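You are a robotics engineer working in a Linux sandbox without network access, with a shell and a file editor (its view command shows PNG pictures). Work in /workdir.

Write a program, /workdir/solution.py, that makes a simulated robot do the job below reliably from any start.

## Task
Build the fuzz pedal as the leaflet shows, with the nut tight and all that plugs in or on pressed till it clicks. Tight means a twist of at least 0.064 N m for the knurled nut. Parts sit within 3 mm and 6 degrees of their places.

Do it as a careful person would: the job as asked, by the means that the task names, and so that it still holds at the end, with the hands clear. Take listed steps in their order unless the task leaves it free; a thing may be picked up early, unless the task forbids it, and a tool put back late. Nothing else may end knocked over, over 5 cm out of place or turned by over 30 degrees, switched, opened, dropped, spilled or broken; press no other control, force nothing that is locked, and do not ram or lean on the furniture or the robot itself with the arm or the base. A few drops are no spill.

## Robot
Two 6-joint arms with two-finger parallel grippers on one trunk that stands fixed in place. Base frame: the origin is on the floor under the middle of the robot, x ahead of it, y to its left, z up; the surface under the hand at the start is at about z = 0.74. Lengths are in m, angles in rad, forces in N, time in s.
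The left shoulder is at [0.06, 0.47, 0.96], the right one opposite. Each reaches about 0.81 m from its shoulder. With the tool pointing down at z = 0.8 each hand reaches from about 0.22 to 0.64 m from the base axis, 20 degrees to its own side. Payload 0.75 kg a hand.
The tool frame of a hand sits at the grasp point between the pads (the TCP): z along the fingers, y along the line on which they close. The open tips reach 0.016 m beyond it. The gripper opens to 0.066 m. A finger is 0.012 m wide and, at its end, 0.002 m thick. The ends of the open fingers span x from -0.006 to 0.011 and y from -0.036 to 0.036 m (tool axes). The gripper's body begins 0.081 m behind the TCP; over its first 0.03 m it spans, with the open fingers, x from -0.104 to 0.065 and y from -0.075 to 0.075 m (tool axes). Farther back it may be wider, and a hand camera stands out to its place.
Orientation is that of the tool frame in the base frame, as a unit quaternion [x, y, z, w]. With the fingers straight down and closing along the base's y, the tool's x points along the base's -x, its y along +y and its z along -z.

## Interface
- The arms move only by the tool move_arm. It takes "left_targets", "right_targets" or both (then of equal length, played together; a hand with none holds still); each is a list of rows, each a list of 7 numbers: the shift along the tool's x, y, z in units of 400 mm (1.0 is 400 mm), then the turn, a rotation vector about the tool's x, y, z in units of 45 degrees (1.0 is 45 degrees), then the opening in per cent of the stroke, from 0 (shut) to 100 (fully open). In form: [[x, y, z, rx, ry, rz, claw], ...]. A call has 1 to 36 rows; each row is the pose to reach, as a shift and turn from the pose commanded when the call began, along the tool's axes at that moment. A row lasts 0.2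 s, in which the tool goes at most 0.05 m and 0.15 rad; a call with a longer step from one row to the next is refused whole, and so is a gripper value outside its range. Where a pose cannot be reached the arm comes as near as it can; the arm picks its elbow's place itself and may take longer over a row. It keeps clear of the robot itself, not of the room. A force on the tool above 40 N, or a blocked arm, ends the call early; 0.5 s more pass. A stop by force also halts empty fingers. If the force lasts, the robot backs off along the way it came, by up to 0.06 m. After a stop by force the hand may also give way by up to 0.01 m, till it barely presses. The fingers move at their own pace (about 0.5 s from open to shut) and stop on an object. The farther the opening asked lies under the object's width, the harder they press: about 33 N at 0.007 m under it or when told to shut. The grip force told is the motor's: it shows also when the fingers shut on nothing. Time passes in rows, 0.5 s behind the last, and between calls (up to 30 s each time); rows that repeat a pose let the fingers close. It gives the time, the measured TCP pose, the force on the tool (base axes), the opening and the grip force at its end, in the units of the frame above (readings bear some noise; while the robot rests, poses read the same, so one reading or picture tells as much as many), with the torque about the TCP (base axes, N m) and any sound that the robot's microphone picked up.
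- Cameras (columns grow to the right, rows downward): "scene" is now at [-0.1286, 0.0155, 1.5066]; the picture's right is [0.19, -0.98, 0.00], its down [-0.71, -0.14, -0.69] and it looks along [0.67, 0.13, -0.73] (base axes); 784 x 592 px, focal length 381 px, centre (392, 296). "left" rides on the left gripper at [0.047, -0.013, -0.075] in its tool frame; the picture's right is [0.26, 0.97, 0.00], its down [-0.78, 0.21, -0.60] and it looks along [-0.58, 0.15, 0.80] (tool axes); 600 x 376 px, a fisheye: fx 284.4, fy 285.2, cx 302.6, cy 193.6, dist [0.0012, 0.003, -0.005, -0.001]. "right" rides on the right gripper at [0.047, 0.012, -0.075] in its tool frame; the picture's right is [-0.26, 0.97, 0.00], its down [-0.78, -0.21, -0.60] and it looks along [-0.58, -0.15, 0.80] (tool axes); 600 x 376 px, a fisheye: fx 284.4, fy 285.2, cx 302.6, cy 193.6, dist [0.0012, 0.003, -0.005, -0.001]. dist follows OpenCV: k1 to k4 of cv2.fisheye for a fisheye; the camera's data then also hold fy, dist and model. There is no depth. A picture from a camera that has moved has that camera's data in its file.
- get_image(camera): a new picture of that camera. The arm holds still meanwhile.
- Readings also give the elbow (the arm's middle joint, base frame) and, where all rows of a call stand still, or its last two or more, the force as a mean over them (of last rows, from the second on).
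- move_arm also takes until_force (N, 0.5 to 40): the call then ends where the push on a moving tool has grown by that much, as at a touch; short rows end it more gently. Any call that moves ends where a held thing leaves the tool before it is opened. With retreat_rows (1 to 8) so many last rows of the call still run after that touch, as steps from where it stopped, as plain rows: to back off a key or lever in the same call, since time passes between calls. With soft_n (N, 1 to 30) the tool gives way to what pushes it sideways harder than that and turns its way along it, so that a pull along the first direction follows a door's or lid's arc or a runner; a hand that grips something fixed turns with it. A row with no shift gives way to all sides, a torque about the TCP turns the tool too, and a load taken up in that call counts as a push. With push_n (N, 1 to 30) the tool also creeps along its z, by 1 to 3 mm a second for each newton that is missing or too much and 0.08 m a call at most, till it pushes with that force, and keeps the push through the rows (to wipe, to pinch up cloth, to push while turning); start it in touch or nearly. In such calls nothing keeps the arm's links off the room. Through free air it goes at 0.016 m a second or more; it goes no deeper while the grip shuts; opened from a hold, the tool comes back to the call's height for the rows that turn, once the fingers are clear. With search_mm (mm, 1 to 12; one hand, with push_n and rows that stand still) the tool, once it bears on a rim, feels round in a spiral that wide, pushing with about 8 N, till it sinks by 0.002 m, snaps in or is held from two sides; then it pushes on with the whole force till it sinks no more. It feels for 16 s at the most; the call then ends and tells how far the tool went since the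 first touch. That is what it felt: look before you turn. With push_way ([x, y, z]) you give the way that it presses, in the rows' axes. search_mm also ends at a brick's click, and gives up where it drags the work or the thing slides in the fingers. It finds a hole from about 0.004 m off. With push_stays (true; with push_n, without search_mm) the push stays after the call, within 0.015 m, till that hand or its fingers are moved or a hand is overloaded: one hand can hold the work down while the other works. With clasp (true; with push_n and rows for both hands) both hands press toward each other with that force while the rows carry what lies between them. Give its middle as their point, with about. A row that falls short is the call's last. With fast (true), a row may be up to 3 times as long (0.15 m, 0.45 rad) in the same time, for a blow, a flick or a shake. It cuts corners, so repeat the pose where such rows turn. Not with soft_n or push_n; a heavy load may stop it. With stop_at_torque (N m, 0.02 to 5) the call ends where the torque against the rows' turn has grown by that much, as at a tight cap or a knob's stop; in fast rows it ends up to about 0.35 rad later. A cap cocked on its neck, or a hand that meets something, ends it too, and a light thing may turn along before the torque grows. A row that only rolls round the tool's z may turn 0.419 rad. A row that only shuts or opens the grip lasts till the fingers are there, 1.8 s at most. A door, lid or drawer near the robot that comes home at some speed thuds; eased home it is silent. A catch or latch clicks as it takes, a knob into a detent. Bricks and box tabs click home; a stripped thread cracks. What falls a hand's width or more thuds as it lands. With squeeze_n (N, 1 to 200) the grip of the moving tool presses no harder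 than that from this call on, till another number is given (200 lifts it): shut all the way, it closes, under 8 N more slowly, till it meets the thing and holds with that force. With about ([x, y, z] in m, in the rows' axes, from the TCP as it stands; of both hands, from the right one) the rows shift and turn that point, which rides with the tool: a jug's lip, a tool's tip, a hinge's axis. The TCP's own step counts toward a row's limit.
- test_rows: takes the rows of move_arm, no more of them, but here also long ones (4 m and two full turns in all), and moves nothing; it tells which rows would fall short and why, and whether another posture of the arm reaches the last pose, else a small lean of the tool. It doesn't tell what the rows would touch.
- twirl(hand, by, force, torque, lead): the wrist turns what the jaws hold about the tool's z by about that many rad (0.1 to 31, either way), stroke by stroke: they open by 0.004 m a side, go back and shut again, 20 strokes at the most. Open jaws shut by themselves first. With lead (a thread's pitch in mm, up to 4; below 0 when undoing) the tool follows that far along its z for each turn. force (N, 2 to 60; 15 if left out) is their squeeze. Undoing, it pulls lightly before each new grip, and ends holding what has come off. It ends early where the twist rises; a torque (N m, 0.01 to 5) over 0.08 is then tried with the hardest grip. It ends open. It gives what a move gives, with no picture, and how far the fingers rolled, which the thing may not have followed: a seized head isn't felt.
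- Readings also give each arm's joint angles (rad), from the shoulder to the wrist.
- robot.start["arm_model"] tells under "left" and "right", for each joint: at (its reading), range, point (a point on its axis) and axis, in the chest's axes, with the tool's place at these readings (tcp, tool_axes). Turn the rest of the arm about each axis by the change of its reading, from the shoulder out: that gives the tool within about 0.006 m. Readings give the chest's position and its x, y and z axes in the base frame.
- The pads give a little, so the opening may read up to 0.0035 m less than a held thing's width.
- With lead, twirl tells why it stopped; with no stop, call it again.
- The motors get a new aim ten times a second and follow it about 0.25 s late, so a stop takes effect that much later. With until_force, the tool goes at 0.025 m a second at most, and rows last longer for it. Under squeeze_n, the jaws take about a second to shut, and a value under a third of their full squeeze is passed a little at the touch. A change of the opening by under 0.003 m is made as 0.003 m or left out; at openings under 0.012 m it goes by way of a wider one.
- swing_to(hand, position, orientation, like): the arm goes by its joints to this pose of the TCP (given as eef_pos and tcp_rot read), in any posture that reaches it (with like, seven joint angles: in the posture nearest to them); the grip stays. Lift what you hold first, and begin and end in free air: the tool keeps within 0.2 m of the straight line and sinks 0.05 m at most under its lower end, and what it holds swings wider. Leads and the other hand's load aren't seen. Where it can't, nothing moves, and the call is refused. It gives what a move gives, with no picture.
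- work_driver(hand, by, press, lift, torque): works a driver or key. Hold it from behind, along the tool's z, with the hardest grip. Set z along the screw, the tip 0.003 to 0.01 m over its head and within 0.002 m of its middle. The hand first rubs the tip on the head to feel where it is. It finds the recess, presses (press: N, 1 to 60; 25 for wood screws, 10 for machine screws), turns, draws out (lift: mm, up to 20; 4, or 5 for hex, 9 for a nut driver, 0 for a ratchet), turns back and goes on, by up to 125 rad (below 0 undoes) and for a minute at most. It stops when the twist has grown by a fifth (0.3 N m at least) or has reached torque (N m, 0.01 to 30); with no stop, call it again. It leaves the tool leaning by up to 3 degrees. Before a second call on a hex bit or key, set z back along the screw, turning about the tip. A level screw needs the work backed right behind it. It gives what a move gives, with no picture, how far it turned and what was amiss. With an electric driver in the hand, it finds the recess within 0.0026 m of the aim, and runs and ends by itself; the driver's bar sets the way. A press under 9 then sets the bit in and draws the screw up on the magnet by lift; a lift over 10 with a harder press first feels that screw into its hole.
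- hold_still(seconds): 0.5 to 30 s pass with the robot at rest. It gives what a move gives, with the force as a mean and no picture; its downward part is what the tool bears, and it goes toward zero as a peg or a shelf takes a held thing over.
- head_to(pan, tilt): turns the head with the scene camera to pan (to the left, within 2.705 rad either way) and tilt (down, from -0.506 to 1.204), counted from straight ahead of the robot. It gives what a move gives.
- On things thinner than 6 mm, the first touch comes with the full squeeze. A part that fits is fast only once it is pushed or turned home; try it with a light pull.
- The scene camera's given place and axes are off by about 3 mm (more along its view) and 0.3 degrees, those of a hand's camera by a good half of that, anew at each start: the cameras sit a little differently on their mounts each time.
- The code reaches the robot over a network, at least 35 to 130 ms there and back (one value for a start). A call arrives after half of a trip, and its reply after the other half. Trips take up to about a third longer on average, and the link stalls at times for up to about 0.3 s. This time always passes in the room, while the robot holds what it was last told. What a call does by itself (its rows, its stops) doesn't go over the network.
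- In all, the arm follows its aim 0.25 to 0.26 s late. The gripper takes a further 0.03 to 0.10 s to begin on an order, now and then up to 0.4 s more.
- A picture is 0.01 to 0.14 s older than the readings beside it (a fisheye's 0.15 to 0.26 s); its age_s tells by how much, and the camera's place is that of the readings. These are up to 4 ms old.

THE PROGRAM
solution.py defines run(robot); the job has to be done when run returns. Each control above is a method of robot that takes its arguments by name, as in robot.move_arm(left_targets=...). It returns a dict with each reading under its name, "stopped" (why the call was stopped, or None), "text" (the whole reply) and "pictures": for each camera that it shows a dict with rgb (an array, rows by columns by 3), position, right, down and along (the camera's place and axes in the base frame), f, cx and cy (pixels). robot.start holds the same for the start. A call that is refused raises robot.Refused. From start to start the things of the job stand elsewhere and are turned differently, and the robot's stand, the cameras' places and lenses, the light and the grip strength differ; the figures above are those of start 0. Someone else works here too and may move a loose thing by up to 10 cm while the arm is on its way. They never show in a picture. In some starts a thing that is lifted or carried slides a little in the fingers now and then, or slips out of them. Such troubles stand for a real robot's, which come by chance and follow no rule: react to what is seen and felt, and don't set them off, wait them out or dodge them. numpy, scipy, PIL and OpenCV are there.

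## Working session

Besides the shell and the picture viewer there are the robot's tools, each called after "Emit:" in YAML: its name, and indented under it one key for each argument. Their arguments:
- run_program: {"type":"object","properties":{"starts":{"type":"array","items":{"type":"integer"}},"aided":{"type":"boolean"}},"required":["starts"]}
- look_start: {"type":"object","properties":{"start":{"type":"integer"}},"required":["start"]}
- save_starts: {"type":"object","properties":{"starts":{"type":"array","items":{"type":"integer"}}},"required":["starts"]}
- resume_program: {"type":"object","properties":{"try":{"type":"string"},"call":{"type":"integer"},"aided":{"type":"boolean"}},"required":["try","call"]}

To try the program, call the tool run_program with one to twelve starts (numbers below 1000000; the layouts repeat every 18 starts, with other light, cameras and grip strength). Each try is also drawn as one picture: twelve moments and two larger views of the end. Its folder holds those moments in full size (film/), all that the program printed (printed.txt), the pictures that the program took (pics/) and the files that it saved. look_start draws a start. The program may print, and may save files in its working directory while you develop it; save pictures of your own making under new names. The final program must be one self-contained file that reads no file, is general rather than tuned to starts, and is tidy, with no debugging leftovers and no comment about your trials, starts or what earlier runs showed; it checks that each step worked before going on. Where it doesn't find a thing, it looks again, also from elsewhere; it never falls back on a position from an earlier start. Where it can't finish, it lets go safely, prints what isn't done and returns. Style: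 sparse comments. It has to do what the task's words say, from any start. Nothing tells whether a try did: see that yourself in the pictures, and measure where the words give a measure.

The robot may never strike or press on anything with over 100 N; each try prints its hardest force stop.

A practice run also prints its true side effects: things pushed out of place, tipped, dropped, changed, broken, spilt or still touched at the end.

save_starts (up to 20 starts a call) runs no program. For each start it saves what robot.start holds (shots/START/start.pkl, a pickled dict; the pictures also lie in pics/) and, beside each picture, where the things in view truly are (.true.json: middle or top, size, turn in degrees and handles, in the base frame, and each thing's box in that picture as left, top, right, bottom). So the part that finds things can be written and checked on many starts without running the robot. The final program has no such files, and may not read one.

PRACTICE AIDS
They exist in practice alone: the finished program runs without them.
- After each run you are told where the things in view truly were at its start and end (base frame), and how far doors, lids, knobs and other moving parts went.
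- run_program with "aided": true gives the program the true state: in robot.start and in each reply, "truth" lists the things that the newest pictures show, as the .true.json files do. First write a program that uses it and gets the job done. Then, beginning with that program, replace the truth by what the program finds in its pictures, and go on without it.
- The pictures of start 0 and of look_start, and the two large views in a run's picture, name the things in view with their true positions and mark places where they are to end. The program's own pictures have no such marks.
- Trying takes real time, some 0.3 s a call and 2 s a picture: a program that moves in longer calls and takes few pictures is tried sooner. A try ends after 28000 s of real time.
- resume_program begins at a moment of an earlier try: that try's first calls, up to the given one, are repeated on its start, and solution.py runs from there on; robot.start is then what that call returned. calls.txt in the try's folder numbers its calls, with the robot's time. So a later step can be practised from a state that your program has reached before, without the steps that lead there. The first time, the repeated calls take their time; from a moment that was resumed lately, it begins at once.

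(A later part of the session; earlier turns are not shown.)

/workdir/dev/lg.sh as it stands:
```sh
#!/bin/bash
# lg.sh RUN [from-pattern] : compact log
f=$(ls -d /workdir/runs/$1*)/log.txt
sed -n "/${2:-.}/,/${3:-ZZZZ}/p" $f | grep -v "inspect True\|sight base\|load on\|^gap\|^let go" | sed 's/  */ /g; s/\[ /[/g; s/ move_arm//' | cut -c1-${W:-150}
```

Emit:
run_program:
  starts: [22,24,28,29,30,31,32,33,34,35]

```text
start 22: the program ran to its end; ended at 1343 s after 849 calls; force stops 0; side effects: none; picture: runs/053_start22/film.png
truly, at the start (base frame, m): pedal base middle [0.444, -0.066, 0.75], turned -94.0 degrees; pedal cover middle [0.417, -0.171, 0.755], turned -89.0 degrees; switch washer middle [0.54, -0.268, 0.754], turned -100.0 degrees; circuit board middle [0.462, 0.056, 0.756], turned -85.0 degrees; pedal battery middle [0.605, -0.072, 0.748], turned 92.0 degrees; transistor middle [0.592, 0.132, 0.745], turned -162.0 degrees; white jack socket middle [0.268, 0.071, 0.747], turned -168.0 degrees; black jack socket middle [0.459, 0.243, 0.747], turned 159.0 degrees; red potentiometer middle [0.297, -0.09, 0.748], turned 66.0 degrees; yellow potentiometer middle [0.493, 0.128, 0.748], turned -91.0 degrees; blue potentiometer middle [0.352, 0.189, 0.748], turned 126.0 degrees; foot switch middle [0.599, -0.142, 0.748], turned 2.0 degrees; knurled nut middle [0.296, -0.204, 0.744], turned 69.0 degrees; red knob middle [0.385, -0.284, 0.748], turned -82.0 degrees; yellow knob middle [0.433, -0.271, 0.748], turned -145.0 degrees; blue knob middle [0.333, -0.274, 0.748], turned 135.0 degrees
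truly, at the end (base frame, m): pedal base middle [0.341, -0.02, 0.75], turned -150.0 degrees; pedal cover middle [0.34, -0.019, 0.76], turned -150.0 degrees; circuit board middle [0.348, -0.033, 0.757], turned -150.0 degrees; pedal battery middle [0.313, 0.028, 0.757], turned -150.0 degrees; transistor middle [0.314, -0.01, 0.763], turned 30.0 degrees; transistor middle [0.346, 0.009, 0.763], turned 121.0 degrees; white jack socket middle [0.358, -0.017, 0.764], turned -150.0 degrees; black jack socket middle [0.33, -0.033, 0.764], turned -149.0 degrees; red potentiometer middle [0.379, -0.06, 0.773], turned 31.0 degrees; knurled nut middle [0.33, -0.001, 0.782], turned 23.0 degrees; red knob middle [0.379, -0.06, 0.785], turned -150.0 degrees; yellow knob middle [0.356, -0.073, 0.785], turned -150.0 degrees; blue knob middle [0.356, -0.046, 0.785], turned -151.0 degrees; switch topper middle [0.33, -0.001, 0.797], turned -10.0 degrees; thumb nut middle [0.424, 0.552, 0.906], turned -90.0 degrees; guard cage middle [0.424, 0.62, 0.857], turned -90.0 degrees
fitted 17 unlatched 0 pops 1 tight True real 790

start 24: the program ran to its end; ended at 1345 s after 780 calls; force stops 0; side effects: none; picture: runs/053_start24/film.png
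truly, at the start (base frame, m): pedal base middle [0.636, -0.188, 0.75], turned -180.0 degrees; pedal cover middle [0.579, -0.025, 0.755], turned -84.0 degrees; switch washer middle [0.554, -0.27, 0.754], turned -65.0 degrees; circuit board middle [0.529, 0.101, 0.756], turned -93.0 degrees; pedal battery middle [0.44, -0.08, 0.748], turned -71.0 degrees; transistor middle [0.44, 0.075, 0.745], turned -123.0 degrees; transistor middle [0.384, 0.252, 0.745], turned 56.0 degrees; white jack socket middle [0.437, 0.025, 0.747], turned 33.0 degrees; black jack socket middle [0.35, 0.032, 0.747], turned 53.0 degrees; red potentiometer middle [0.64, 0.053, 0.748], turned -13.0 degrees; yellow potentiometer middle [0.315, 0.199, 0.748], turned 81.0 degrees; blue potentiometer middle [0.35, 0.137, 0.748], turned 101.0 degrees; foot switch middle [0.575, 0.234, 0.748], turned -30.0 degrees; knurled nut middle [0.59, -0.327, 0.744], turned -137.0 degrees; red knob middle [0.373, -0.267, 0.748], turned -121.0 degrees; yellow knob middle [0.391, -0.214, 0.748], turned -141.0 degrees
truly, at the end (base frame, m): pedal base middle [0.37, 0.104, 0.75], turned -151.0 degrees; pedal cover middle [0.37, 0.104, 0.76], turned -151.0 degrees; red potentiometer middle [0.409, 0.064, 0.773], turned 119.0 degrees; yellow potentiometer middle [0.385, 0.05, 0.773], turned 30.0 degrees; blue potentiometer middle [0.385, 0.078, 0.773], turned -60.0 degrees; foot switch middle [0.36, 0.123, 0.777], turned 29.0 degrees; knurled nut middle [0.59, -0.327, 0.744], turned -137.0 degrees; red knob middle [0.373, -0.267, 0.748], turned -121.0 degrees; yellow knob middle [0.391, -0.214, 0.748], turned -141.0 degrees; blue knob middle [0.344, -0.032, 0.748], turned -114.0 degrees; switch topper middle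 [0.378, -0.108, 0.746], turned 56.0 degrees; thumb nut middle [0.474, 0.602, 0.906], turned -90.0 degrees; red block middle [0.387, -0.535, 0.783], turned -86.0 degrees; black block middle [0.459, -0.463, 0.795], turned -90.0 degrees; teal block middle [0.459, -0.535, 0.77], turned -94.0 degrees; guard cage middle [0.474, 0.67, 0.857], turned -90.0 degrees
fitted 11 unlatched 0 pops 0 tight False real 850

start 28: the program ran to its end; ended at 1544 s after 925 calls; force stops 0; side effects: none; picture: runs/053_start28/film.png
truly, at the start (base frame, m): pedal base middle [0.392, -0.04, 0.75], turned -90.0 degrees; pedal cover middle [0.351, -0.206, 0.755], turned -176.0 degrees; switch washer middle [0.434, -0.156, 0.754], turned -111.0 degrees; circuit board middle [0.423, 0.036, 0.756], turned -86.0 degrees; pedal battery middle [0.427, 0.113, 0.748], turned 63.0 degrees; transistor middle [0.405, 0.175, 0.745], turned 64.0 degrees; transistor middle [0.306, 0.049, 0.745], turned -13.0 degrees; white jack socket middle [0.561, -0.074, 0.747], turned 174.0 degrees; black jack socket middle [0.531, 0.113, 0.747], turned 71.0 degrees; red potentiometer middle [0.27, 0.141, 0.748], turned 105.0 degrees; yellow potentiometer middle [0.504, -0.102, 0.748], turned -27.0 degrees; blue potentiometer middle [0.36, 0.183, 0.748], turned 95.0 degrees; foot switch middle [0.556, 0.259, 0.748], turned -46.0 degrees; knurled nut middle [0.58, -0.234, 0.744], turned 133.0 degrees; red knob middle [0.277, -0.063, 0.748], turned -2.0 degrees; yellow knob middle [0.507, -0.17, 0.748], turned -77.0 degrees
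truly, at the end (base frame, m): pedal base middle [0.35, -0.047, 0.75], turned 60.0 degrees; pedal cover middle [0.35, -0.047, 0.76], turned 60.0 degrees; circuit board middle [0.337, -0.04, 0.757], turned 60.0 degrees; pedal battery middle [0.397, -0.075, 0.757], turned 60.0 degrees; white jack socket middle [0.337, -0.058, 0.764], turned 61.0 degrees; black jack socket middle [0.353, -0.031, 0.764], turned 61.0 degrees; red potentiometer middle [0.297, -0.032, 0.773], turned -120.0 degrees; yellow potentiometer middle [0.31, -0.009, 0.773], turned -29.0 degrees; blue potentiometer middle [0.324, -0.032, 0.773], turned -30.0 degrees; foot switch middle [0.369, -0.058, 0.777], turned -121.0 degrees; knurled nut middle [0.369, -0.058, 0.782], turned -66.0 degrees; red knob middle [0.297, -0.032, 0.785], turned 60.0 degrees; yellow knob middle [0.31, -0.009, 0.785], turned 61.0 degrees; blue knob middle [0.324, -0.032, 0.785], turned 58.0 degrees; switch topper middle [0.369, -0.058, 0.797], turned -88.0 degrees; thumb nut middle [0.374, 0.602, 0.906], turned -90.0 degrees
fitted 17 unlatched 0 pops 4 tight True real 906

start 29: the program ran to its end; ended at 1743 s after 1117 calls; force stops 0; side effects: none; picture: runs/053_start29/film.png
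truly, at the start (base frame, m): pedal base middle [0.444, 0.069, 0.75], turned 65.0 degrees; pedal cover middle [0.49, -0.043, 0.755], turned -92.0 degrees; switch washer middle [0.654, -0.074, 0.754], turned -96.0 degrees; circuit board middle [0.49, 0.185, 0.756], turned -94.0 degrees; pedal battery middle [0.359, -0.046, 0.748], turned -26.0 degrees; transistor middle [0.354, 0.279, 0.745], turned -67.0 degrees; transistor middle [0.536, 0.271, 0.745], turned -79.0 degrees; white jack socket middle [0.588, 0.248, 0.747], turned -34.0 degrees; black jack socket middle [0.648, 0.264, 0.747], turned -84.0 degrees; red potentiometer middle [0.603, 0.141, 0.748], turned 67.0 degrees; yellow potentiometer middle [0.569, 0.336, 0.748], turned 158.0 degrees; blue potentiometer middle [0.372, 0.232, 0.748], turned -127.0 degrees; foot switch middle [0.318, 0.184, 0.748], turned -169.0 degrees; knurled nut middle [0.645, 0.051, 0.744], turned -124.0 degrees; red knob middle [0.623, -0.235, 0.748], turned -59.0 degrees; yellow knob middle [0.596, -0.003, 0.748], turned -65.0 degrees
truly, at the end (base frame, m): pedal cover middle [0.387, 0.09, 0.76], turned 91.0 degrees; switch washer middle [0.41, 0.09, 0.776], turned -94.0 degrees; red potentiometer middle [0.334, 0.075, 0.773], turned 0.0 degrees; knurled nut middle [0.409, 0.09, 0.782], turned -125.0 degrees; red knob middle [0.334, 0.075, 0.785], turned 92.0 degrees; yellow knob middle [0.333, 0.102, 0.785], turned 90.0 degrees; blue knob middle [0.357, 0.089, 0.785], turned 90.0 degrees; switch topper middle [0.409, 0.09, 0.797], turned 105.0 degrees; red block middle [0.387, -0.435, 0.783], turned -86.0 degrees; scrap tray middle [0.427, 0.542, 0.755], turned -90.0 degrees; teal block middle [0.459, -0.435, 0.77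], turned -94.0 degrees; thumb nut middle [0.474, 0.702, 0.906], turned -90.0 degrees; diffuser board middle [0.504, -0.59, 0.762], turned -90.0 degrees; black block middle [0.459, -0.363, 0.795], turned -90.0 degrees; blown valve middle [0.567, 0.521, 0.786], turned -90.0 degrees; new valve middle [0.567, 0.575, 0.786], turned -90.0 degrees
fitted 17 unlatched 0 pops 4 tight True real 1005

start 30: the program ran to its end; ended at 1666 s after 994 calls; force stops 0; side effects: none; picture: runs/053_start30/film.png
truly, at the start (base frame, m): pedal base middle [0.467, -0.162, 0.75], turned -88.0 degrees; pedal cover middle [0.492, -0.248, 0.755], turned -90.0 degrees; switch washer middle [0.46, -0.354, 0.754], turned -71.0 degrees; circuit board middle [0.477, -0.064, 0.756], turned -113.0 degrees; pedal battery middle [0.628, -0.105, 0.748], turned 50.0 degrees; transistor middle [0.398, 0.172, 0.745], turned 148.0 degrees; transistor middle [0.333, 0.132, 0.745], turned 168.0 degrees; white jack socket middle [0.574, -0.121, 0.747], turned 56.0 degrees; black jack socket middle [0.471, 0.159, 0.747], turned -50.0 degrees; red potentiometer middle [0.65, 0.124, 0.748], turned 19.0 degrees; yellow potentiometer middle [0.565, 0.083, 0.748], turned -156.0 degrees; blue potentiometer middle [0.477, 0.069, 0.748], turned -13.0 degrees; foot switch middle [0.34, 0.071, 0.748], turned -170.0 degrees; knurled nut middle [0.56, -0.422, 0.744], turned 158.0 degrees; red knob middle [0.326, -0.272, 0.748], turned 89.0 degrees; yellow knob middle [0.542, -0.306, 0.748], turned 157.0 degrees
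truly, at the end (base frame, m): pedal base middle [0.343, -0.063, 0.75], turned 179.0 degrees; pedal cover middle [0.343, -0.063, 0.76], turned 179.0 degrees; circuit board middle [0.342, -0.078, 0.757], turned 179.0 degrees; pedal battery middle [0.344, -0.008, 0.757], turned 179.0 degrees; transistor middle [0.362, -0.041, 0.763], turned -92.0 degrees; transistor middle [0.325, -0.04, 0.763], turned 89.0 degrees; white jack socket middle [0.358, -0.069, 0.764], turned 179.0 degrees; black jack socket middle [0.326, -0.069, 0.764], turned 178.0 degrees; red potentiometer middle [0.355, -0.117, 0.773], turned 89.0 degrees; yellow potentiometer middle [0.328, -0.117, 0.773], turned -1.0 degrees; blue potentiometer middle [0.342, -0.093, 0.773], turned 89.0 degrees; foot switch middle [0.343, -0.041, 0.777], turned 177.0 degrees; red knob middle [0.355, -0.117, 0.785], turned -179.0 degrees; yellow knob middle [0.328, -0.117, 0.785], turned 179.0 degrees; blue knob middle [0.342, -0.093, 0.785], turned 179.0 degrees; switch topper middle [0.343, -0.041, 0.797], turned -52.0 degrees
fitted 17 unlatched 0 pops 6 tight True real 1004

start 31: the program ran to its end; ended at 1540 s after 969 calls; force stops 0; side effects: none; picture: runs/053_start31/film.png
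truly, at the start (base frame, m): pedal base middle [0.398, -0.12, 0.75], turned -90.0 degrees; pedal cover middle [0.419, -0.221, 0.755], turned -95.0 degrees; switch washer middle [0.471, -0.315, 0.754], turned -87.0 degrees; circuit board middle [0.419, -0.044, 0.756], turned -88.0 degrees; pedal battery middle [0.396, 0.1, 0.748], turned -49.0 degrees; transistor middle [0.237, 0.093, 0.745], turned 95.0 degrees; transistor middle [0.212, -0.039, 0.745], turned 36.0 degrees; white jack socket middle [0.425, 0.015, 0.747], turned 12.0 degrees; black jack socket middle [0.522, -0.018, 0.747], turned 18.0 degrees; red potentiometer middle [0.327, 0.025, 0.748], turned 157.0 degrees; yellow potentiometer middle [0.329, 0.11, 0.748], turned -12.0 degrees; blue potentiometer middle [0.246, 0.129, 0.748], turned -165.0 degrees; foot switch middle [0.516, -0.134, 0.748], turned -76.0 degrees; knurled nut middle [0.393, -0.287, 0.744], turned -19.0 degrees; red knob middle [0.431, -0.403, 0.748], turned 140.0 degrees; yellow knob middle [0.529, -0.265, 0.748], turned -113.0 degrees
truly, at the end (base frame, m): pedal base middle [0.397, -0.121, 0.75], turned -88.0 degrees; pedal cover middle [0.397, -0.121, 0.76], turned -88.0 degrees; circuit board middle [0.413, -0.12, 0.757], turned -88.0 degrees; pedal battery middle [0.343, -0.123, 0.757], turned -88.0 degrees; transistor middle [0.375, -0.103, 0.763], turned -87.0 degrees; transistor middle [0.376, -0.14, 0.763], turned -86.0 degrees; white jack socket middle [0.403, -0.105, 0.764], turned -88.0 degrees; black jack socket middle [0.404, -0.137, 0.764], turned -88.0 degrees; red potentiometer middle [0.451, -0.105, 0.773], turned 93.0 degrees; blue potentiometer middle [0.427, -0.12, 0.773], turned -179.0 degrees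; red knob middle [0.451, -0.105, 0.785], turned -89.0 degrees; yellow knob middle [0.452, -0.132, 0.785], turned -88.0 degrees; blue knob middle [0.427, -0.12, 0.785], turned -87.0 degrees; switch topper middle [0.375, -0.122, 0.797], turned -116.0 degrees; thumb nut middle [0.374, 0.502, 0.906], turned -90.0 degrees; guard cage middle [0.374, 0.57, 0.857], turned -90.0 degrees
fitted 17 unlatched 0 pops 5 tight True real 978

start 32: the program ran to its end; ended at 1545 s after 958 calls; force stops 0; side effects: none; picture: runs/053_start32/film.png
truly, at the start (base frame, m): pedal base middle [0.448, -0.028, 0.75], turned -95.0 degrees; pedal cover middle [0.45, -0.141, 0.755], turned -92.0 degrees; switch washer middle [0.509, -0.262, 0.754], turned -94.0 degrees; circuit board middle [0.476, 0.103, 0.756], turned -90.0 degrees; pedal battery middle [0.286, 0.044, 0.748], turned -92.0 degrees; transistor middle [0.531, 0.194, 0.745], turned 131.0 degrees; transistor middle [0.61, 0.268, 0.745], turned 57.0 degrees; white jack socket middle [0.515, 0.038, 0.747], turned -37.0 degrees; black jack socket middle [0.577, -0.105, 0.747], turned -117.0 degrees; red potentiometer middle [0.33, 0.216, 0.748], turned -110.0 degrees; yellow potentiometer middle [0.349, 0.061, 0.748], turned 174.0 degrees; blue potentiometer middle [0.38, 0.16, 0.748], turned -167.0 degrees; foot switch middle [0.337, -0.152, 0.748], turned -78.0 degrees; knurled nut middle [0.341, -0.257, 0.744], turned 126.0 degrees; red knob middle [0.453, -0.269, 0.748], turned -63.0 degrees; yellow knob middle [0.356, -0.205, 0.748], turned -82.0 degrees
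truly, at the end (base frame, m): pedal cover middle [0.355, -0.04, 0.76], turned 90.0 degrees; switch washer middle [0.378, -0.04, 0.776], turned -125.0 degrees; knurled nut middle [0.378, -0.04, 0.782], turned 107.0 degrees; red knob middle [0.301, -0.052, 0.785], turned 89.0 degrees; yellow knob middle [0.302, -0.025, 0.785], turned 90.0 degrees; blue knob middle [0.326, -0.039, 0.785], turned 89.0 degrees; switch topper middle [0.378, -0.04, 0.797], turned -64.0 degrees; black block middle [0.409, -0.463, 0.795], turned -90.0 degrees; guard cage middle [0.424, 0.67, 0.857], turned -90.0 degrees; red block middle [0.337, -0.535, 0.783], turned -86.0 degrees; teal block middle [0.409, -0.535, 0.77], turned -94.0 degrees; valve shield middle [0.424, 0.67, 0.838], turned -90.0 degrees; red block middle [0.481, -0.463, 0.783], turned -92.0 degrees; yellow block middle [0.337, -0.463, 0.758], turned -89.0 degrees; scrap tray middle [0.377, 0.442, 0.755], turned -90.0 degrees; new valve middle [0.517, 0.475, 0.786], turned -90.0 degrees
fitted 17 unlatched 0 pops 3 tight True real 925

start 33: the program ran to its end; ended at 1573 s after 987 calls; force stops 0; side effects: none; picture: runs/053_start33/film.png
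truly, at the start (base frame, m): pedal base middle [0.287, -0.105, 0.75], turned 5.0 degrees; pedal cover middle [0.47, -0.148, 0.755], turned -91.0 degrees; switch washer middle [0.523, -0.236, 0.754], turned -73.0 degrees; circuit board middle [0.489, 0.093, 0.756], turned -98.0 degrees; pedal battery middle [0.416, 0.231, 0.748], turned 29.0 degrees; transistor middle [0.333, 0.168, 0.745], turned -110.0 degrees; transistor middle [0.447, -0.058, 0.745], turned -61.0 degrees; white jack socket middle [0.262, 0.092, 0.747], turned -18.0 degrees; black jack socket middle [0.494, 0.171, 0.747], turned 3.0 degrees; red potentiometer middle [0.579, 0.143, 0.748], turned 71.0 degrees; yellow potentiometer middle [0.433, 0.013, 0.748], turned -177.0 degrees; blue potentiometer middle [0.348, 0.078, 0.748], turned -52.0 degrees; foot switch middle [0.511, 0.239, 0.748], turned 83.0 degrees; knurled nut middle [0.549, -0.309, 0.744], turned 135.0 degrees; red knob middle [0.38, -0.076, 0.748], turned -177.0 degrees; yellow knob middle [0.436, -0.306, 0.748], turned -177.0 degrees
truly, at the end (base frame, m): pedal base middle [0.314, -0.093, 0.75], turned 1.0 degrees; pedal cover middle [0.314, -0.093, 0.76], turned 1.0 degrees; circuit board middle [0.314, -0.077, 0.757], turned 1.0 degrees; black jack socket middle [0.33, -0.086, 0.764], turned 2.0 degrees; yellow potentiometer middle [0.326, -0.038, 0.773], turned -178.0 degrees; blue potentiometer middle [0.313, -0.063, 0.773], turned 91.0 degrees; foot switch middle [0.314, -0.115, 0.777], turned 0.0 degrees; red knob middle [0.299, -0.039, 0.785], turned 1.0 degrees; yellow knob middle [0.326, -0.038, 0.785], turned 0.0 degrees; blue knob middle [0.313, -0.063, 0.785], turned 2.0 degrees; switch topper middle [0.314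, -0.115, 0.797], turned 124.0 degrees; black block middle [0.409, -0.463, 0.795], turned -90.0 degrees; red block middle [0.337, -0.535, 0.783], turned -86.0 degrees; guard cage middle [0.424, 0.67, 0.857], turned -90.0 degrees; teal block middle [0.409, -0.535, 0.77], turned -94.0 degrees; valve shield middle [0.424, 0.67, 0.838], turned -90.0 degrees
fitted 17 unlatched 0 pops 6 tight True real 911

start 34: the program ran to its end; ended at 1220 s after 721 calls; force stops 0; side effects: none; picture: runs/053_start34/film.png
truly, at the start (base frame, m): pedal base middle [0.442, -0.09, 0.75], turned -90.0 degrees; pedal cover middle [0.44, -0.18, 0.755], turned -81.0 degrees; switch washer middle [0.491, -0.258, 0.754], turned -85.0 degrees; circuit board middle [0.433, 0.014, 0.756], turned -110.0 degrees; pedal battery middle [0.279, -0.038, 0.748], turned 138.0 degrees; transistor middle [0.475, 0.175, 0.745], turned -37.0 degrees; transistor middle [0.534, 0.142, 0.745], turned 10.0 degrees; white jack socket middle [0.319, 0.076, 0.747], turned 12.0 degrees; black jack socket middle [0.371, 0.168, 0.747], turned 139.0 degrees; red potentiometer middle [0.563, -0.042, 0.748], turned 34.0 degrees; yellow potentiometer middle [0.426, 0.105, 0.748], turned 38.0 degrees; blue potentiometer middle [0.558, 0.035, 0.748], turned -69.0 degrees; foot switch middle [0.567, 0.222, 0.748], turned -1.0 degrees; knurled nut middle [0.371, -0.267, 0.744], turned -155.0 degrees; red knob middle [0.5, -0.323, 0.748], turned 142.0 degrees; yellow knob middle [0.549, -0.151, 0.748], turned -51.0 degrees
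truly, at the end (base frame, m): pedal base middle [0.35, -0.09, 0.75], turned 120.0 degrees; pedal cover middle [0.416, -0.125, 0.755], turned 125.0 degrees; switch washer middle [0.491, -0.258, 0.754], turned -85.0 degrees; circuit board middle [0.337, -0.097, 0.757], turned 120.0 degrees; pedal battery middle [0.397, -0.062, 0.757], turned 120.0 degrees; white jack socket middle [0.353, -0.106, 0.764], turned 121.0 degrees; black jack socket middle [0.337, -0.079, 0.764], turned 120.0 degrees; red potentiometer middle [0.31, -0.128, 0.773], turned -60.0 degrees; yellow potentiometer middle [0.297, -0.105, 0.773], turned 30.0 degrees; blue potentiometer middle [0.324, -0.105, 0.773], turned -150.0 degrees; foot switch middle [0.369, -0.078, 0.778], turned -59.0 degrees; knurled nut middle [0.371, -0.267, 0.744], turned -155.0 degrees; red knob middle [0.5, -0.323, 0.748], turned 142.0 degrees; yellow knob middle [0.549, -0.151, 0.748], turned -51.0 degrees; blue knob middle [0.325, -0.237, 0.748], turned -50.0 degrees; switch topper middle [0.273, -0.155, 0.746], turned -98.0 degrees
fitted 10 unlatched 1 pops 3 tight False real 799

start 35: the program ran to its end; ended at 1514 s after 947 calls; force stops 0; side effects: none; picture: runs/053_start35/film.png
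truly, at the start (base frame, m): pedal base middle [0.451, -0.074, 0.75], turned -87.0 degrees; pedal cover middle [0.457, -0.169, 0.755], turned -103.0 degrees; switch washer middle [0.479, -0.266, 0.754], turned -104.0 degrees; circuit board middle [0.404, 0.047, 0.756], turned -109.0 degrees; pedal battery middle [0.339, 0.191, 0.748], turned -31.0 degrees; transistor middle [0.256, 0.067, 0.745], turned 109.0 degrees; transistor middle [0.582, -0.042, 0.745], turned -108.0 degrees; white jack socket middle [0.511, 0.061, 0.747], turned 24.0 degrees; black jack socket middle [0.451, 0.13, 0.747], turned 175.0 degrees; red potentiometer middle [0.503, 0.17, 0.748], turned 0.0 degrees; yellow potentiometer middle [0.271, 0.024, 0.748], turned 14.0 degrees; blue potentiometer middle [0.377, -0.261, 0.748], turned 55.0 degrees; foot switch middle [0.333, -0.035, 0.748], turned 96.0 degrees; knurled nut middle [0.451, -0.339, 0.744], turned 49.0 degrees; red knob middle [0.328, -0.334, 0.748], turned -97.0 degrees; yellow knob middle [0.561, -0.284, 0.748], turned 81.0 degrees
truly, at the end (base frame, m): pedal base middle [0.331, -0.077, 0.75], turned -29.0 degrees; pedal cover middle [0.331, -0.077, 0.76], turned -29.0 degrees; circuit board middle [0.339, -0.063, 0.757], turned -29.0 degrees; red potentiometer middle [0.346, -0.023, 0.773], turned 150.0 degrees; yellow potentiometer middle [0.369, -0.036, 0.773], turned 151.0 degrees; foot switch middle [0.32, -0.096, 0.777], turned -29.0 degrees; red knob middle [0.346, -0.023, 0.785], turned -30.0 degrees; yellow knob middle [0.369, -0.036, 0.785], turned -29.0 degrees; blue knob middle [0.346, -0.051, 0.785], turned -31.0 degrees; switch topper middle [0.32, -0.096, 0.797], turned 64.0 degrees; thumb nut middle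 [0.424, 0.552, 0.906], turned -90.0 degrees; guard cage middle [0.424, 0.62, 0.857], turned -90.0 degrees; black block middle [0.409, -0.513, 0.795], turned -90.0 degrees; valve shield middle [0.424, 0.62, 0.838], turned -90.0 degrees; red block middle [0.337, -0.585, 0.783], turned -86.0 degrees; thumb nut middle [0.424, 0.688, 0.906], turned -90.0 degrees
fitted 17 unlatched 0 pops 6 tight True real 886
```

```bash
cd /workdir && python3 dev/sm.py 053; dev/lg.sh 053_start24 "===== washer" | head -30;  dev/lg.sh 053_start34 "===== switch" | head -90
```

```text
053_start22 pre:Tp | battery:TpTEs | tr1:TpTEs | tr2:T [transistor 2 is not in fingers] ?TpTEs | bpot:TpTpTEs | ypot:TpTEs | rpot:TpTEs | switch:TpTpTEs | cover:TE | washer:TE | nut:TE(chk 0.27)P!s! 6.0 0.1,0.18,0.18,0.15,0.21
053_start24 pre:TpTp | battery:TpTEs | tr1:TpTpTEEE!s! | tr2:TpTpTEs | wjack:TEEs | bpot:TpTEs | ypot:TpTpTEs | rpot:TpTpTEs | switch:TpTpTEs | cover:Tp [cover is not where it was] ?TE | washer:T [washer sits badly in fingers] pT [washer sits badly in fingers] pT [washer sits badly in fingers] p [washer is not where it was] ? [no hand can take washer]  [Not done: the washer cannot be found. Still to fit: washer, nut, cap, ]
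053_start28 pre:Tp | battery:TpTEs | tr1:TpTpTEs | tr2:TpTEs | wjack:[white jack is not where it was] ?TpTEs | bpot:TpTpTEs | ypot:TpTpTEs | rpot:TpTpTEs | switch:TpTpTEs | cover:TE | washer:TE | nut:TEPsPs(chk 0.22)PsP!s! 6.0 0.18,0.18,0.16,0.21
053_start29 pre:?T [stopped in row 3 (left hand): held thing left ] ?Tp | tr1:TpTEs | tr2:TpTEs | bjack:TpTEs | bpot:TpTEs | ypot:TpTpTEs | rpot:TpTpTEs | switch:TpTpTEs | cover:TpTE | washer:TEPsEEEPsPs [washer has slid in fingers] pT [washer is not in fingers] ?TEE | nut:TpTEP!s! 6.0 0.15,0.12,0.17,0.17,0.18 | cap:TpT [cap is not in fingers] ?TEs | bknob:TEEs | yknob:TpTEs | rknob:T [red knob is not in fingers] ?TEs
053_start30 pre:Tp | battery:TpTEs | tr1:Tp [transistor 1 is not where it was] ?TpTEs | tr2:TpTpTEs | wjack:T [white jack is not in fingers] ?TEs | bpot:TpTpTEs | ypot:TpTpTEs | rpot:TpTpTEs | switch:TpTpTEs | cover:TE | washer:TE | nut:TEPs(chk 0.21)Ps! 6.0 0.16,0.12,0.17,0.16,0.2 | bknob:TEEPfs [blue knob has slid in fingers] pTEEPfss | yknob:TEEPss | rknob:TEEfPss
053_start31 pre:? | battery:TpTE [battery has slid in fingers] pTEs | tr1:TpTpT [transistor 1 sits badly in fingers] pTEEs | tr2:TpTEs | bjack:T [black jack has slid in fingers] pT [black jack has slid in fingers] pT [black jack is not in fingers] ?TEs | wjack:P!s! | bpot:TpTpTEs | ypot:TpTEs | rpot:TpTEs | switch:TpTEs | cover:TE | washer:TE | nut:TEPsPsPsP!s! 6.0 0.13,0.13,0.18,0.15,0.19
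053_start32 pre:[base is not where it was] ?Tp | battery:TEEE!s! | tr1:TpTpTEsPs! | tr2:TpTEs | wjack:TpTEs | bpot:TpTEs | ypot:TpTEs | rpot:TpTEs | switch:TpTEs | cover:TE | washer:TEE | nut:TEPsPs! 6.0 0.13,0.18,0.21,0.16 | cap:TEEfs | bknob:TpTEEfs
053_start33 pre:Tp | battery:TpTEs | board:T [board is not in fingers] ?TEs | tr1:TpTEs | tr2:TpTEs | bjack:TpTEs | wjack:TpTEs | bpot:TpTEs | ypot:TpTEs | rpot:TpTpTEs | switch:TpTpTEs | cover:TE | washer:T [washer sits badly in fingers] pTE | nut:TEPsPsPsP!s! 6.0 0.05,0.14,0.17,0.15,0.13 | bknob:TEPss@5 | rknob:TEEfPsEEf!s!
053_start34 pre:Tp | battery:[battery is not where it was] ?TEs | board:TEEs | tr1:TpT [stopped in row 25 (right hand): held thing lef] ?TpTpTEsP!s! | tr2:TpTpTEsPs! | bpot:TpTpTEs | ypot:TpTEs | rpot:TpTpTEs | switch:TpTpTEs | cover:T [stopped in row 3 (right hand): held thing left] ?T [stopped in row 6 (right hand): held thing left] ? [no hand can take cover] ?T [cover has slid in fingers] pT [cover has slid in fingers] pT [cover has slid in fingers] p [cover needs another grasp]  [no hand can take cover] ?T [cover has slid in fingers] pT [cover has slid in fingers] Pp [cover needs another grasp]  [no hand can take cover]  [Not done: fitting the cover keeps failing. Still to fit: cover, washer]
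053_start35 pre:TpTp | battery:TpTEs | tr1:TpTpTEs | tr2:TpTEs | bjack:TEEE!s! | bpot:[blue pot is not where it was] ?TpTEs | ypot:TpTEs | rpot:TpTEs | switch:Tp [switch is not where it was] ?TEs | cover:TE | washer:TE | nut:TEPsPsPsP!s! 6.0 0.11,0.15,0.17,0.17,0.16 | cap:TEPssPs! | yknob:TEEs
===== washer
 note 139 locate washer score 0.57 d [2.05 -1.12 0.05] [-0.16 0.11 -0.22]
take right washer miss [1.44 1.27 1.73] tilt 28
 slid? 0.16 0.33 [0.26 -0.15 -2.4 1.99 -2.25 -4.1 ]
Trouble with fitting the washer: the washer sits badly in the fingers
 slid? 0.16 0.41 [0.25 -0.09 -2.34 2.52 -2.88 -4.23]
put [-1.09 -0.85 -1.36] [0.5 -0.1 1.7] tilt 28
 note 142 locate washer score 0.64 d [1.22 4.73 -0.03] [-0.46 0.42 -0.09]
take right washer miss [1.69 0.26 1.08] tilt 27
 slid? 0.16 0.34 [0.09 -0.18 -1.44 0.87 -2.57 -0.4 ]
Trouble with fitting the washer: the washer sits badly in the fingers
 slid? 0.29 0.43 [-0.4 -0.23 -0.52 0.03 -2.98 -0.63]
put [-1.31 -0.13 0.39] [1.4 0.9 7. ] tilt 28
 note 145 locate washer score 0.62 d [-1.29 0.19 -0.01] [-0.51 0.39 -2.91]
take right washer miss [1.87 0.54 1.25] tilt 27
 slid? 0.19 0.37 [0.39 -0.1 -1.85 -0.59 -4.41 2.09]
Trouble with fitting the washer: the washer sits badly in the fingers
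 slid? 0.28 0.31 [-0.8 -0.32 -0.66 -0.73 0.49 4.57]
put [-0.94 -0.11 -0.36] [1.2 -0.5 3.2] tilt 27
 note 148 locate washer score 0.13 d [-5.71 -3.65 0.07] [0.16 -0.01 3.59]
Trouble with fitting the washer: the washer is not where it was
 note 149 search washer score 0.30 d [186.25 282.18 7.3 ] [0. 0. 0.]
Trouble with fitting the washer: no hand can take the washer
Not done: the washer cannot be found. Still to fit: washer, nut, cap, blue knob, yellow knob, red knob.
===== switch
 note 104 locate switch score 0.54 d [0.48 0.93 0.05] [-0.24 0.68 -0.88]
take left switch miss [0.61 -0.58 -0.17] tilt 13
put [-0.43 0.91 0.38] [-0.1 1. 3.3] tilt 14
 note 107 locate switch score 0.48 d [-0.67 4.41 0.25] [0.32 -0.57 -1.41]
take right switch miss [0.62 0.16 1.9 ] tilt 49
 slid? 0.33 0.37 [-0.81 -0.14 -0.64 -0.04 -0.69 -0.59]
put [0.11 -1.16 1.1 ] [-2.3 -4.8 0.9] tilt 32
 note 110 locate switch score 0.57 d [1.95 -2.39 0.04] [-0.67 0.27 -0.65]
TRIM [2.24 -1.87 0.01]
take right switch miss [-0.02 -0.4 -1.21] tilt 7
AGAIN [0.85 -1.59 5.68]
ABOVE [0.84 1.09 5.62]
ENTER -1.0 [0.9 0.66 2.01] [-4.1 -4.3 3.5]
PRESS 8 [0.48 0.13 0.9 ] [-0.3 0.7 11.7]
 [534] heard: snap
PRESS 14 [0.39 0.1 -0.22] [1.5 2.6 14.3]
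== checkpoint 539 switch t=894.2 real=592
===== cover
 note 120 locate cover score 0.59 d [-0.59 0.29 -0.04] [0. 0.58 0.07]
take right cover miss [0.17 0.01 -0.5 ] tilt 6
 [546] stopped in row 3 (right hand): the held thing left the tool; the commanded pose is now the measured one
Trouble with fitting the cover: stopped in row 3 (right hand): the held thing left the tool; the commanded pose is now the measured one
 note 121 search cover score 0.69 d [1.69 -0.32 15.19] [0. 0. 0.]
 note 122 search cover score 0.70 d [1.5 0.43 15.1 ] [0. 0. 0.]
 note 123 locate cover score 0.59 d [0.05 -0.39 -0.03] [-0.71 0.45 0.05]
take right cover miss [-0.3 0.31 0.31] tilt 6
 [560] stopped in row 6 (right hand): the held thing left the tool; the commanded pose is now the measured one
Trouble with fitting the cover: stopped in row 6 (right hand): the held thing left the tool; the commanded pose is now the measured one
 note 125 search cover score 0.61 d [-234.5 -149.05 15.05] [0. 0. 0.]
 note 126 search cover score 0.61 d [-234.5 -149.05 15.05] [0. 0. 0.]
Trouble with fitting the cover: no hand can take the cover
 note 127 search cover score 0.58 d [226.36 197.06 15.13] [0. 0. 0.]
 note 128 locate cover score 0.70 d [3.01 0.78 -0.82] [0.84 0.33 -0.17]
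take right cover miss [0.66 0.74 0.14] tilt 15
AGAIN [9.39 9.8 43.15]
 slid? 0.19 0.38 [-1.43 -0.52 -2.47 1.43 -11.53 1.62]
 note 133 inspect False cover score 0.38 d [-1.43 -0.52 -2.47] [1.43 -11.53 1.62]
Trouble with fitting the cover: the cover has slid in the fingers
 slid? 0.32 0.5 [-2.93 -0.5 -2.07 1.37 -11.68 1.5 ]
 note 134 inspect False cover score 0.50 d [-2.93 -0.5 -2.07] [1.37 -11.68 1.5 ]
put [3.48 2.95 7.18] [-0.3 -0.5 -3.7] tilt 15
 note 135 locate cover score 0.40 d [-0.49 -3.31 0.05] [-0.11 -0.41 1.07]
take right cover miss [1.05 -1.1 0.28] tilt 14
AGAIN [2.93 3.33 35.08]
 slid? 0.14 0.31 [3.25 0.15 -7.59 -1.44 -11.35 0.18]
 note 140 inspect False cover score 0.31 d [3.25 0.15 -7.59] [-1.44 -11.35 0.18]
Trouble with fitting the cover: the cover has slid in the fingers
 slid? 0.22 0.34 [5.1 0.42 -6.39 -1.91 -11.55 0.04]
 note 141 inspect False cover score 0.34 d [5.1 0.42 -6.39] [-1.91 -11.55 0.04]
put [1.23 -1.65 3.72] [1.8 1.9 -3.3] tilt 14
 note 142 locate cover score 0.43 d [6.76 3.59 0.6 ] [0.86 -0.28 1.14]
take right cover miss [1.13 -0.33 0.01] tilt 8
AGAIN [5.82 6.18 40.2 ]
 slid? 0.2 0.4 [-4.01 -0.63 -2.32 1.23 -12.49 1.84]
 note 147 inspect False cover score 0.40 d [-4.01 -0.63 -2.32] [1.23 -12.49 1.84]
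Trouble with fitting the cover: the cover has slid in the fingers
 slid? 0.29 0.43 [-8.31 -0.38 -1.68 0.85 -11.23 1.35]
 note 148 inspect False cover score 0.43 d [-8.31 -0.38 -1.68] [0.85 -11.23 1.35]
put [4.17 1.09 6.3 ] [0.6 -0.4 -3.2] tilt 8
 note 149 locate cover score 0.48 d [-1.14 0.88 0.06] [-0.49 0.47 0.55]
Trouble with fitting the cover: the cover needs another grasp
Trouble with fitting the cover: no hand can take the cover
 note 150 search cover score 0.50 d [-4.85 -5.38 14.13] [0. 0. 0.]
 note 151 search cover score 0.46 d [-3.2 -3.63 12.63] [0. 0. 0.]
 note 152 search cover score 0.54 d [-4.23 -4.76 13.3 ] [0. 0. 0.]
 note 153 locate cover score 0.53 d [0.5 1.11 1.24] [-0.8 1.06 -0.91]
take right cover miss [-0.63 0.76 1.7 ] tilt 6
 slid? 0.58 0.69 [2.96 -0.01 1.69 -0.22 -2.21 -0.11]
 note 156 inspect False cover score 0.69 d [2.96 -0.01 1.69] [-0.22 -2.21 -0.11]
Trouble with fitting the cover: the cover has slid in the fingers
 slid? 0.57 0.69 [0.22 -0.05 8.2 0.04 -2.46 0.18]
 note 157 inspect False cover score 0.69 d [0.22 -0.05 8.2 ] [0.04 -2.46 0.18]
put [-3.13 -1.24 -1.55] [2.7 0.8 9.4] tilt 3
 note 158 locate cover score 0.65 d [1.35 1.33 0.03] [0.3 -0.06 0.17]
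TRIM [0.65 -0.32 -1.37]
take right cover miss [-0.46 -0.11 0.22] tilt 14
AGAIN [7.54 8.29 42.96]
 slid? 0.18 0.37 [-1.05 -0.22 -1.88 1.4 -10.75 1.86]
 note 163 inspect False cover score 0.37 d [-1.05 -0.22 -1.88] [1.4 -10.75 1.86]
Trouble with fitting the cover: the cover has slid in the fingers
 [711] heard: pop
 slid? 0.3 0.48 [-2.93 -0.37 -1.96 1.13 -10.66 1.54]
 note 164 inspect False cover score 0.48 d [-2.93 -0.37 -1.96] [1.13 -10.66 1.54]
put [5.26 2.23 7.09] [-1.3 -0.5 -2.9] tilt 14
 note 165 locate cover score 0.49 d [-0.67 -0.2 0.45] [-1.53 0.14 -0.01]
Trouble with fitting the cover: the cover needs another grasp
Trouble with fitting the cover: no hand can take the cover
Not done: fitting the cover keeps failing. Still to fit: cover, washer, nut, cap, blue knob, yellow knob, red knob.
```

```bash
cd /workdir && for f in runs/053*/log.txt; do grep -B5 "is not in the fingers" $f | grep "TRIM\|^take\|^gap\|locate" | sed 's/  */ /g; s/\[ /[/g' | sed "s/^/$(echo $f | grep -o 'start[0-9]*') /" | cut -c1-140; done; echo; grep -h -A1 "^TRIM" runs/053*/log.txt | grep -v "^--" | paste - - | sed 's/  */ /g; s/\[ /[/g' | cut -c1-120
```

```text
start22  note 27 locate transistor 2 score 0.69 d [0.92 1.72 -0.1 ] [-0.26 -0.21 -1.74]
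start22 TRIM [-3.05 1.36 0.44]
start22 take right transistor 2 miss [0.51 -1.39 -4.25] tilt 42
start22 gap 0.0209 0.0088 0.0 miss [0.51 -1.39 -4.25]
start29  note 147 locate washer score 0.68 d [0.68 1.96 0.18] [0.23 -0.52 -2.93]
start29 TRIM [1.14 1.36 3.05]
start29 take right washer miss [-1.04 -0.17 -4.69] tilt 43
start29 gap 0.0345 0.022 0.2 miss [-1.04 -0.17 -4.69]
start29  note 198 locate cap score 0.67 d [0.85 0.67 -0.03] [-0.12 -0.22 0.28]
start29 TRIM [1.27 -0.59 2.45]
start29 take left cap miss [-2.93 0.36 -5.67] tilt 0
start29 gap 0.033 0.021 0.0 miss [-2.93 0.36 -5.67]
start29  note 240 locate red knob score 0.75 d [-0.16 0.11 -0.21] [-0.13 -0.18 0.48]
start29 TRIM [1.25 -0.02 2.87]
start29 take right red knob miss [-4.11 -2.01 -8.57] tilt 14
start29 gap 0.0303 0.0182 0.1 miss [-4.11 -2.01 -8.57]
start30  note 50 locate white jack score 0.67 d [-1.08 -0.92 -0.05] [-1.51 0.5 0.09]
start30 TRIM [2.85 1.22 4.2 ]
start30 take right white jack miss [-1.08 -0.81 -5.61] tilt 13
start30 gap 0.027 0.015 0.1 miss [-1.08 -0.81 -5.61]
start31  note 72 locate black jack score 0.43 d [0.43 0.02 0.03] [0.74 0.17 0.06]
start31 take right black jack miss [-3.38 -4.23 -4.68] tilt 14
start31 gap 0.0277 0.015 0.1 miss [-3.38 -4.23 -4.68]
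start33  note 12 locate board score 0.61 d [-0.08 0.28 0.48] [-0.09 0.07 -0.03]
start33 TRIM [0.15 -0.65 3.01]
start33 take left board miss [-2.36 3.39 -9.59] tilt 7
start33 gap 0.0639 0.052000000000000005 0.1 miss [-2.36 3.39 -9.59]

TRIM [0.41 2.7 -1.18]	take right battery miss [0.82 -0.87 0.16] tilt 35
TRIM [-3.05 1.36 0.44]	take right transistor 2 miss [0.51 -1.39 -4.25] tilt 42
TRIM [-1.74 -2.83 0.61]	take left white jack miss [0.92 -0.06 0.68] tilt 0
TRIM [1.11 -1.8 -1.1 ]	take right blue pot miss [-0.9 0.96 1.21] tilt 41
TRIM [1.94 2.45 -0.15]	take left yellow pot miss [-1.01 -1.57 0.97] tilt 13
TRIM [0.72 1.82 -1.45]	take right yellow pot miss [0.63 0.59 0.13] tilt 7
TRIM [0.71 0.26 -1.32]	take right yellow knob miss [0.23 -0.2 0.68] tilt 0
TRIM [-0.94 -1.82 -2.06]	take right base miss [-1.97 -1.82 -1.85] tilt 34
TRIM [1.47 -2.33 0.96]	take left battery miss [-1.26 1.78 -0.81] tilt 1
TRIM [-1.64 0.38 -1.52]	take left board miss [1.73 -0.32 3.14] tilt 14
TRIM [-1.41 0.34 -1.27]	take left blue pot miss [-1.57 0.93 -0.86] tilt 1
TRIM [-1.22 0.23 -1.43]	take left yellow pot miss [0.67 -0.69 2.07] tilt 0
TRIM [0.34 -0.05 -1.44]	take left switch miss [0.42 -0.16 0.86] tilt 7
TRIM [1.06 -2.47 0.64]	take left switch miss [2.05 -0.81 1.04] tilt 0
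TRIM [-1.4 0.53 -2.1 ]	take left cover miss [-0.97 0.51 0.19] tilt 14
TRIM [-2.15 -2.23 0.22]	take right board miss [-0.33 -0.81 -3.12] tilt 21
TRIM [-2. -0.03 -1.6 ]	take right white jack miss [0.08 -0.42 1.21] tilt 28
TRIM [-0.83 -0.62 -1.41]	take right white jack miss [0.26 -0.86 0.74] tilt 1
TRIM [-0.68 3.34 -0.5 ]	take left base miss [-2.86 0.13 -1.71] tilt 7
TRIM [3.42 -1.16 4.22]	take left transistor 1 miss [-1.96 1.41 -2.85] tilt 0
TRIM [3.47 -0.27 2.74]	take left transistor 2 miss [-1.2 0.28 -1.86] tilt 0
TRIM [1.72 -1.83 2.42]	take left white jack miss [-0.55 -0.62 -0.58] tilt 14
TRIM [-1.43 -1.42 -1.04]	take left red pot miss [1.06 2.62 -0.81] tilt 14
TRIM [1.04 -0.38 -1.51]	take left switch miss [0.26 0.1 1.03] tilt 0
TRIM [0.74 1.38 -1.02]	take left cover miss [2.04 -1.37 4.92] tilt 0
TRIM [1.14 1.36 3.05]	take right washer miss [-1.04 -0.17 -4.69] tilt 43
TRIM [-1.42 0.9 -1.09]	take right washer miss [0.12 -1.24 -1.43] tilt 41
TRIM [2.08 2.34 1.2 ]	take right cap miss [-2.01 -2.52 -0.62] tilt 7
TRIM [1.27 -0.59 2.45]	take left cap miss [-2.93 0.36 -5.67] tilt 0
TRIM [0.56 -0.72 -1.3 ]	take right yellow knob miss [1.77 -1.28 -0.02] tilt 42
TRIM [1.25 -0.02 2.87]	take right red knob miss [-4.11 -2.01 -8.57] tilt 14
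TRIM [-1.29 -0.15 -2.14]	take right battery miss [0.79 0.99 3.73] tilt 28
TRIM [0.68 -0.56 -1.34]	take right board miss [-1.33 -0.54 0.24] tilt 7
TRIM [-2.06 0.12 -1.9 ]	take right transistor 1 miss [-1.07 0.92 0.96] tilt 42
TRIM [2.85 1.22 4.2 ]	take right white jack miss [-1.08 -0.81 -5.61] tilt 13
TRIM [0.86 1.3 2.14]	take right blue pot miss [0.06 0.33 1.07] tilt 28
TRIM [-1.26 -0.35 -1.43]	take right switch miss [1.05 -1.39 -1.52] tilt 14
TRIM [-2.58 -0.18 -2.27]	take right blue knob miss [-1.59 -0.25 -0.31] tilt 14
TRIM [-2.56 -2.46 -3.58]	take right blue knob miss [-1.3 -2.06 -0.15] tilt 14
TRIM [-0.62 -0.56 -1.22]	take right transistor 1 miss [0.44 1.28 3.34] tilt 14
TRIM [-1.34 -1.15 -3.2 ]	take right black jack miss [-1.25 -0.5 -1.84] tilt 14
TRIM [-0.81 -1.98 -2.9 ]	take right white jack miss [0.9 0.09 2.12] tilt 13
TRIM [-2.29 -1.19 -1.61]	take right blue pot miss [-0.8 0.11 1.14] tilt 36
TRIM [0.37 1.75 2.06]	take right yellow pot miss [-1.1 -1.91 -2.72] tilt 15
TRIM [-1.99 -0.97 -1.88]	take right switch miss [0.29 -0.22 1.61] tilt 41
TRIM [0.15 -0.65 3.01]	take left board miss [-2.36 3.39 -9.59] tilt 7
TRIM [-0.25 2.66 2.88]	take right transistor 1 miss [-0.85 -0.62 -2.24] tilt 7
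TRIM [-0.48 -0.5 -1.08]	take right battery miss [-1.26 -0.53 0.02] tilt 7
TRIM [-0.47 -0.25 -1.16]	take right red pot miss [-0.31 -1.06 0.24] tilt 6
TRIM [2.24 -1.87 0.01]	take right switch miss [-0.02 -0.4 -1.21] tilt 7
TRIM [0.65 -0.32 -1.37]	take right cover miss [-0.46 -0.11 0.22] tilt 14
TRIM [-0.28 0.06 -1.27]	take right switch miss [-0.78 0.01 1.06] tilt 1
TRIM [-0.16 0.79 -1.67]	take left battery miss [-0.32 0.67 0.95] tilt 28
TRIM [-1.23 -1.6 -2.87]	take right transistor 1 miss [-1.65 -2.63 -2.7 ] tilt 42
TRIM [-2.23 1.68 -2.11]	take left black jack miss [2.1 -1.76 2.07] tilt 14
TRIM [-1.84 0.24 -2.72]	take left white jack miss [-1.11 0.85 0.07] tilt 13
TRIM [-0.68 -0.54 -1.28]	take right cap miss [-0.59 -0.32 0.02] tilt 14
```

```bash
cd /workdir && export OMP_NUM_THREADS=1 && cat dev/notes.py; grep -n "note 1\(2[4-9]\|3[0-3]\)\|load on" runs/053_start34/log.txt | tail -n +20 | grep -A14 "note 124" | cut -c1-150; cat dev/full.py
```

```text
exec(open('/workdir/dev/L2.py').read()); exec(open('/workdir/dev/harness.py').read())
def panel(run,k,s=3,w=450,plain=False):
    tag,view,bodies,scene,score=load(f'/workdir/runs/{run}/note{k}.pkl')
    O=[Outline(view,b,scene+bodies) for b in bodies]
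    for o in O:
        if len(o.uv): o.match(1.5)
    if s==0: s=float(np.clip(w*.42*np.linalg.norm(bodies[0].centre-view.T[:3,3])/285/max(bodies[0].model.radius,.022),.9,4))
    return text(draw(view,[] if plain else O,s,(view.project(bodies[0].centre),w,w)),f'{k} {tag} {bodies[0].name} {score:.2f}')
if __name__=='__main__':
    run=glob.glob(f'/workdir/runs/{sys.argv[1]}*')[0].split('/')[-1]
    ks=sys.argv[2:]
    w=400 if len(ks)>6 else 520
    sheet([panel(run,int(k.rstrip('p')),0,w,k.endswith('p')) for k in ks],4 if len(ks)>6 else min(3,len(ks)))
343:  note 124 inspect True cover score 0.61 d [-0.02 -0.26  0.19] [0.16 0.25 0.27]
346:  note 125 search cover score 0.61 d [-234.5  -149.05   15.05] [0. 0. 0.]
347:  note 126 search cover score 0.61 d [-234.5  -149.05   15.05] [0. 0. 0.]
349:  note 127 search cover score 0.58 d [226.36 197.06  15.13] [0. 0. 0.]
350:  note 128 locate cover score 0.70 d [ 3.01  0.78 -0.82] [ 0.84  0.33 -0.17]
353:  note 129 inspect True cover score 0.62 d [-1.03  0.53 -0.85] [ 0.52 -0.26 -0.21]
354:  note 130 sight base score 0.50 d [ 1.14  0.64 -0.36] [-0.21 -0.17  0.14]
355:  note 131 inspect True cover score 0.60 d [-0.37  0.55 -1.05] [ 0.33 -0.36 -0.24]
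356:      load on pedal [ 0.84  4.82 63.91  0.09 -0.05  0.75]
357:  note 132 inspect True cover score 0.37 d [-0.41 -0.34 -1.82] [-0.29 -1.19  0.99]
358:      load on pedal [ 0.46 -4.61 49.14 -1.75 -1.23 -0.98]
361:  note 133 inspect False cover score 0.38 d [-1.43 -0.52 -2.47] [  1.43 -11.53   1.62]
373:      load on pedal [ 2.75  2.88 67.18 -0.03 -0.04  0.32]
375:      load on pedal [ 1.98 -3.74 46.17 -3.22 -1.1  -0.05]
390:      load on pedal [-0.64  4.8  61.63  0.15  0.39  0.84]
exec(open('/workdir/dev/L2.py').read()); exec(open('/workdir/dev/harness.py').read())
run=glob.glob(f'/workdir/runs/{sys.argv[1]}*')[0]; ims=[]
for k in sys.argv[2:]:
    tag,view,bodies,scene,score=load(f'{run}/note{k.rstrip("p")}.pkl')
    O=[] if k.endswith('p') else [Outline(view,b,scene+bodies) for b in bodies]
    for o in O:
        if len(o.uv): o.match(1.5)
    ims.append(text(draw(view,O,2 if len(sys.argv)==3 else 1.15),f'{k} {tag} {bodies[0].name} {score:.2f}'))
sheet(ims,min(2,len(ims)))
```

```bash
cd /workdir && export OMP_NUM_THREADS=1 && python3 dev/full.py 053_start34 125 128 130 131 132 133
```

```text
(no output)
```

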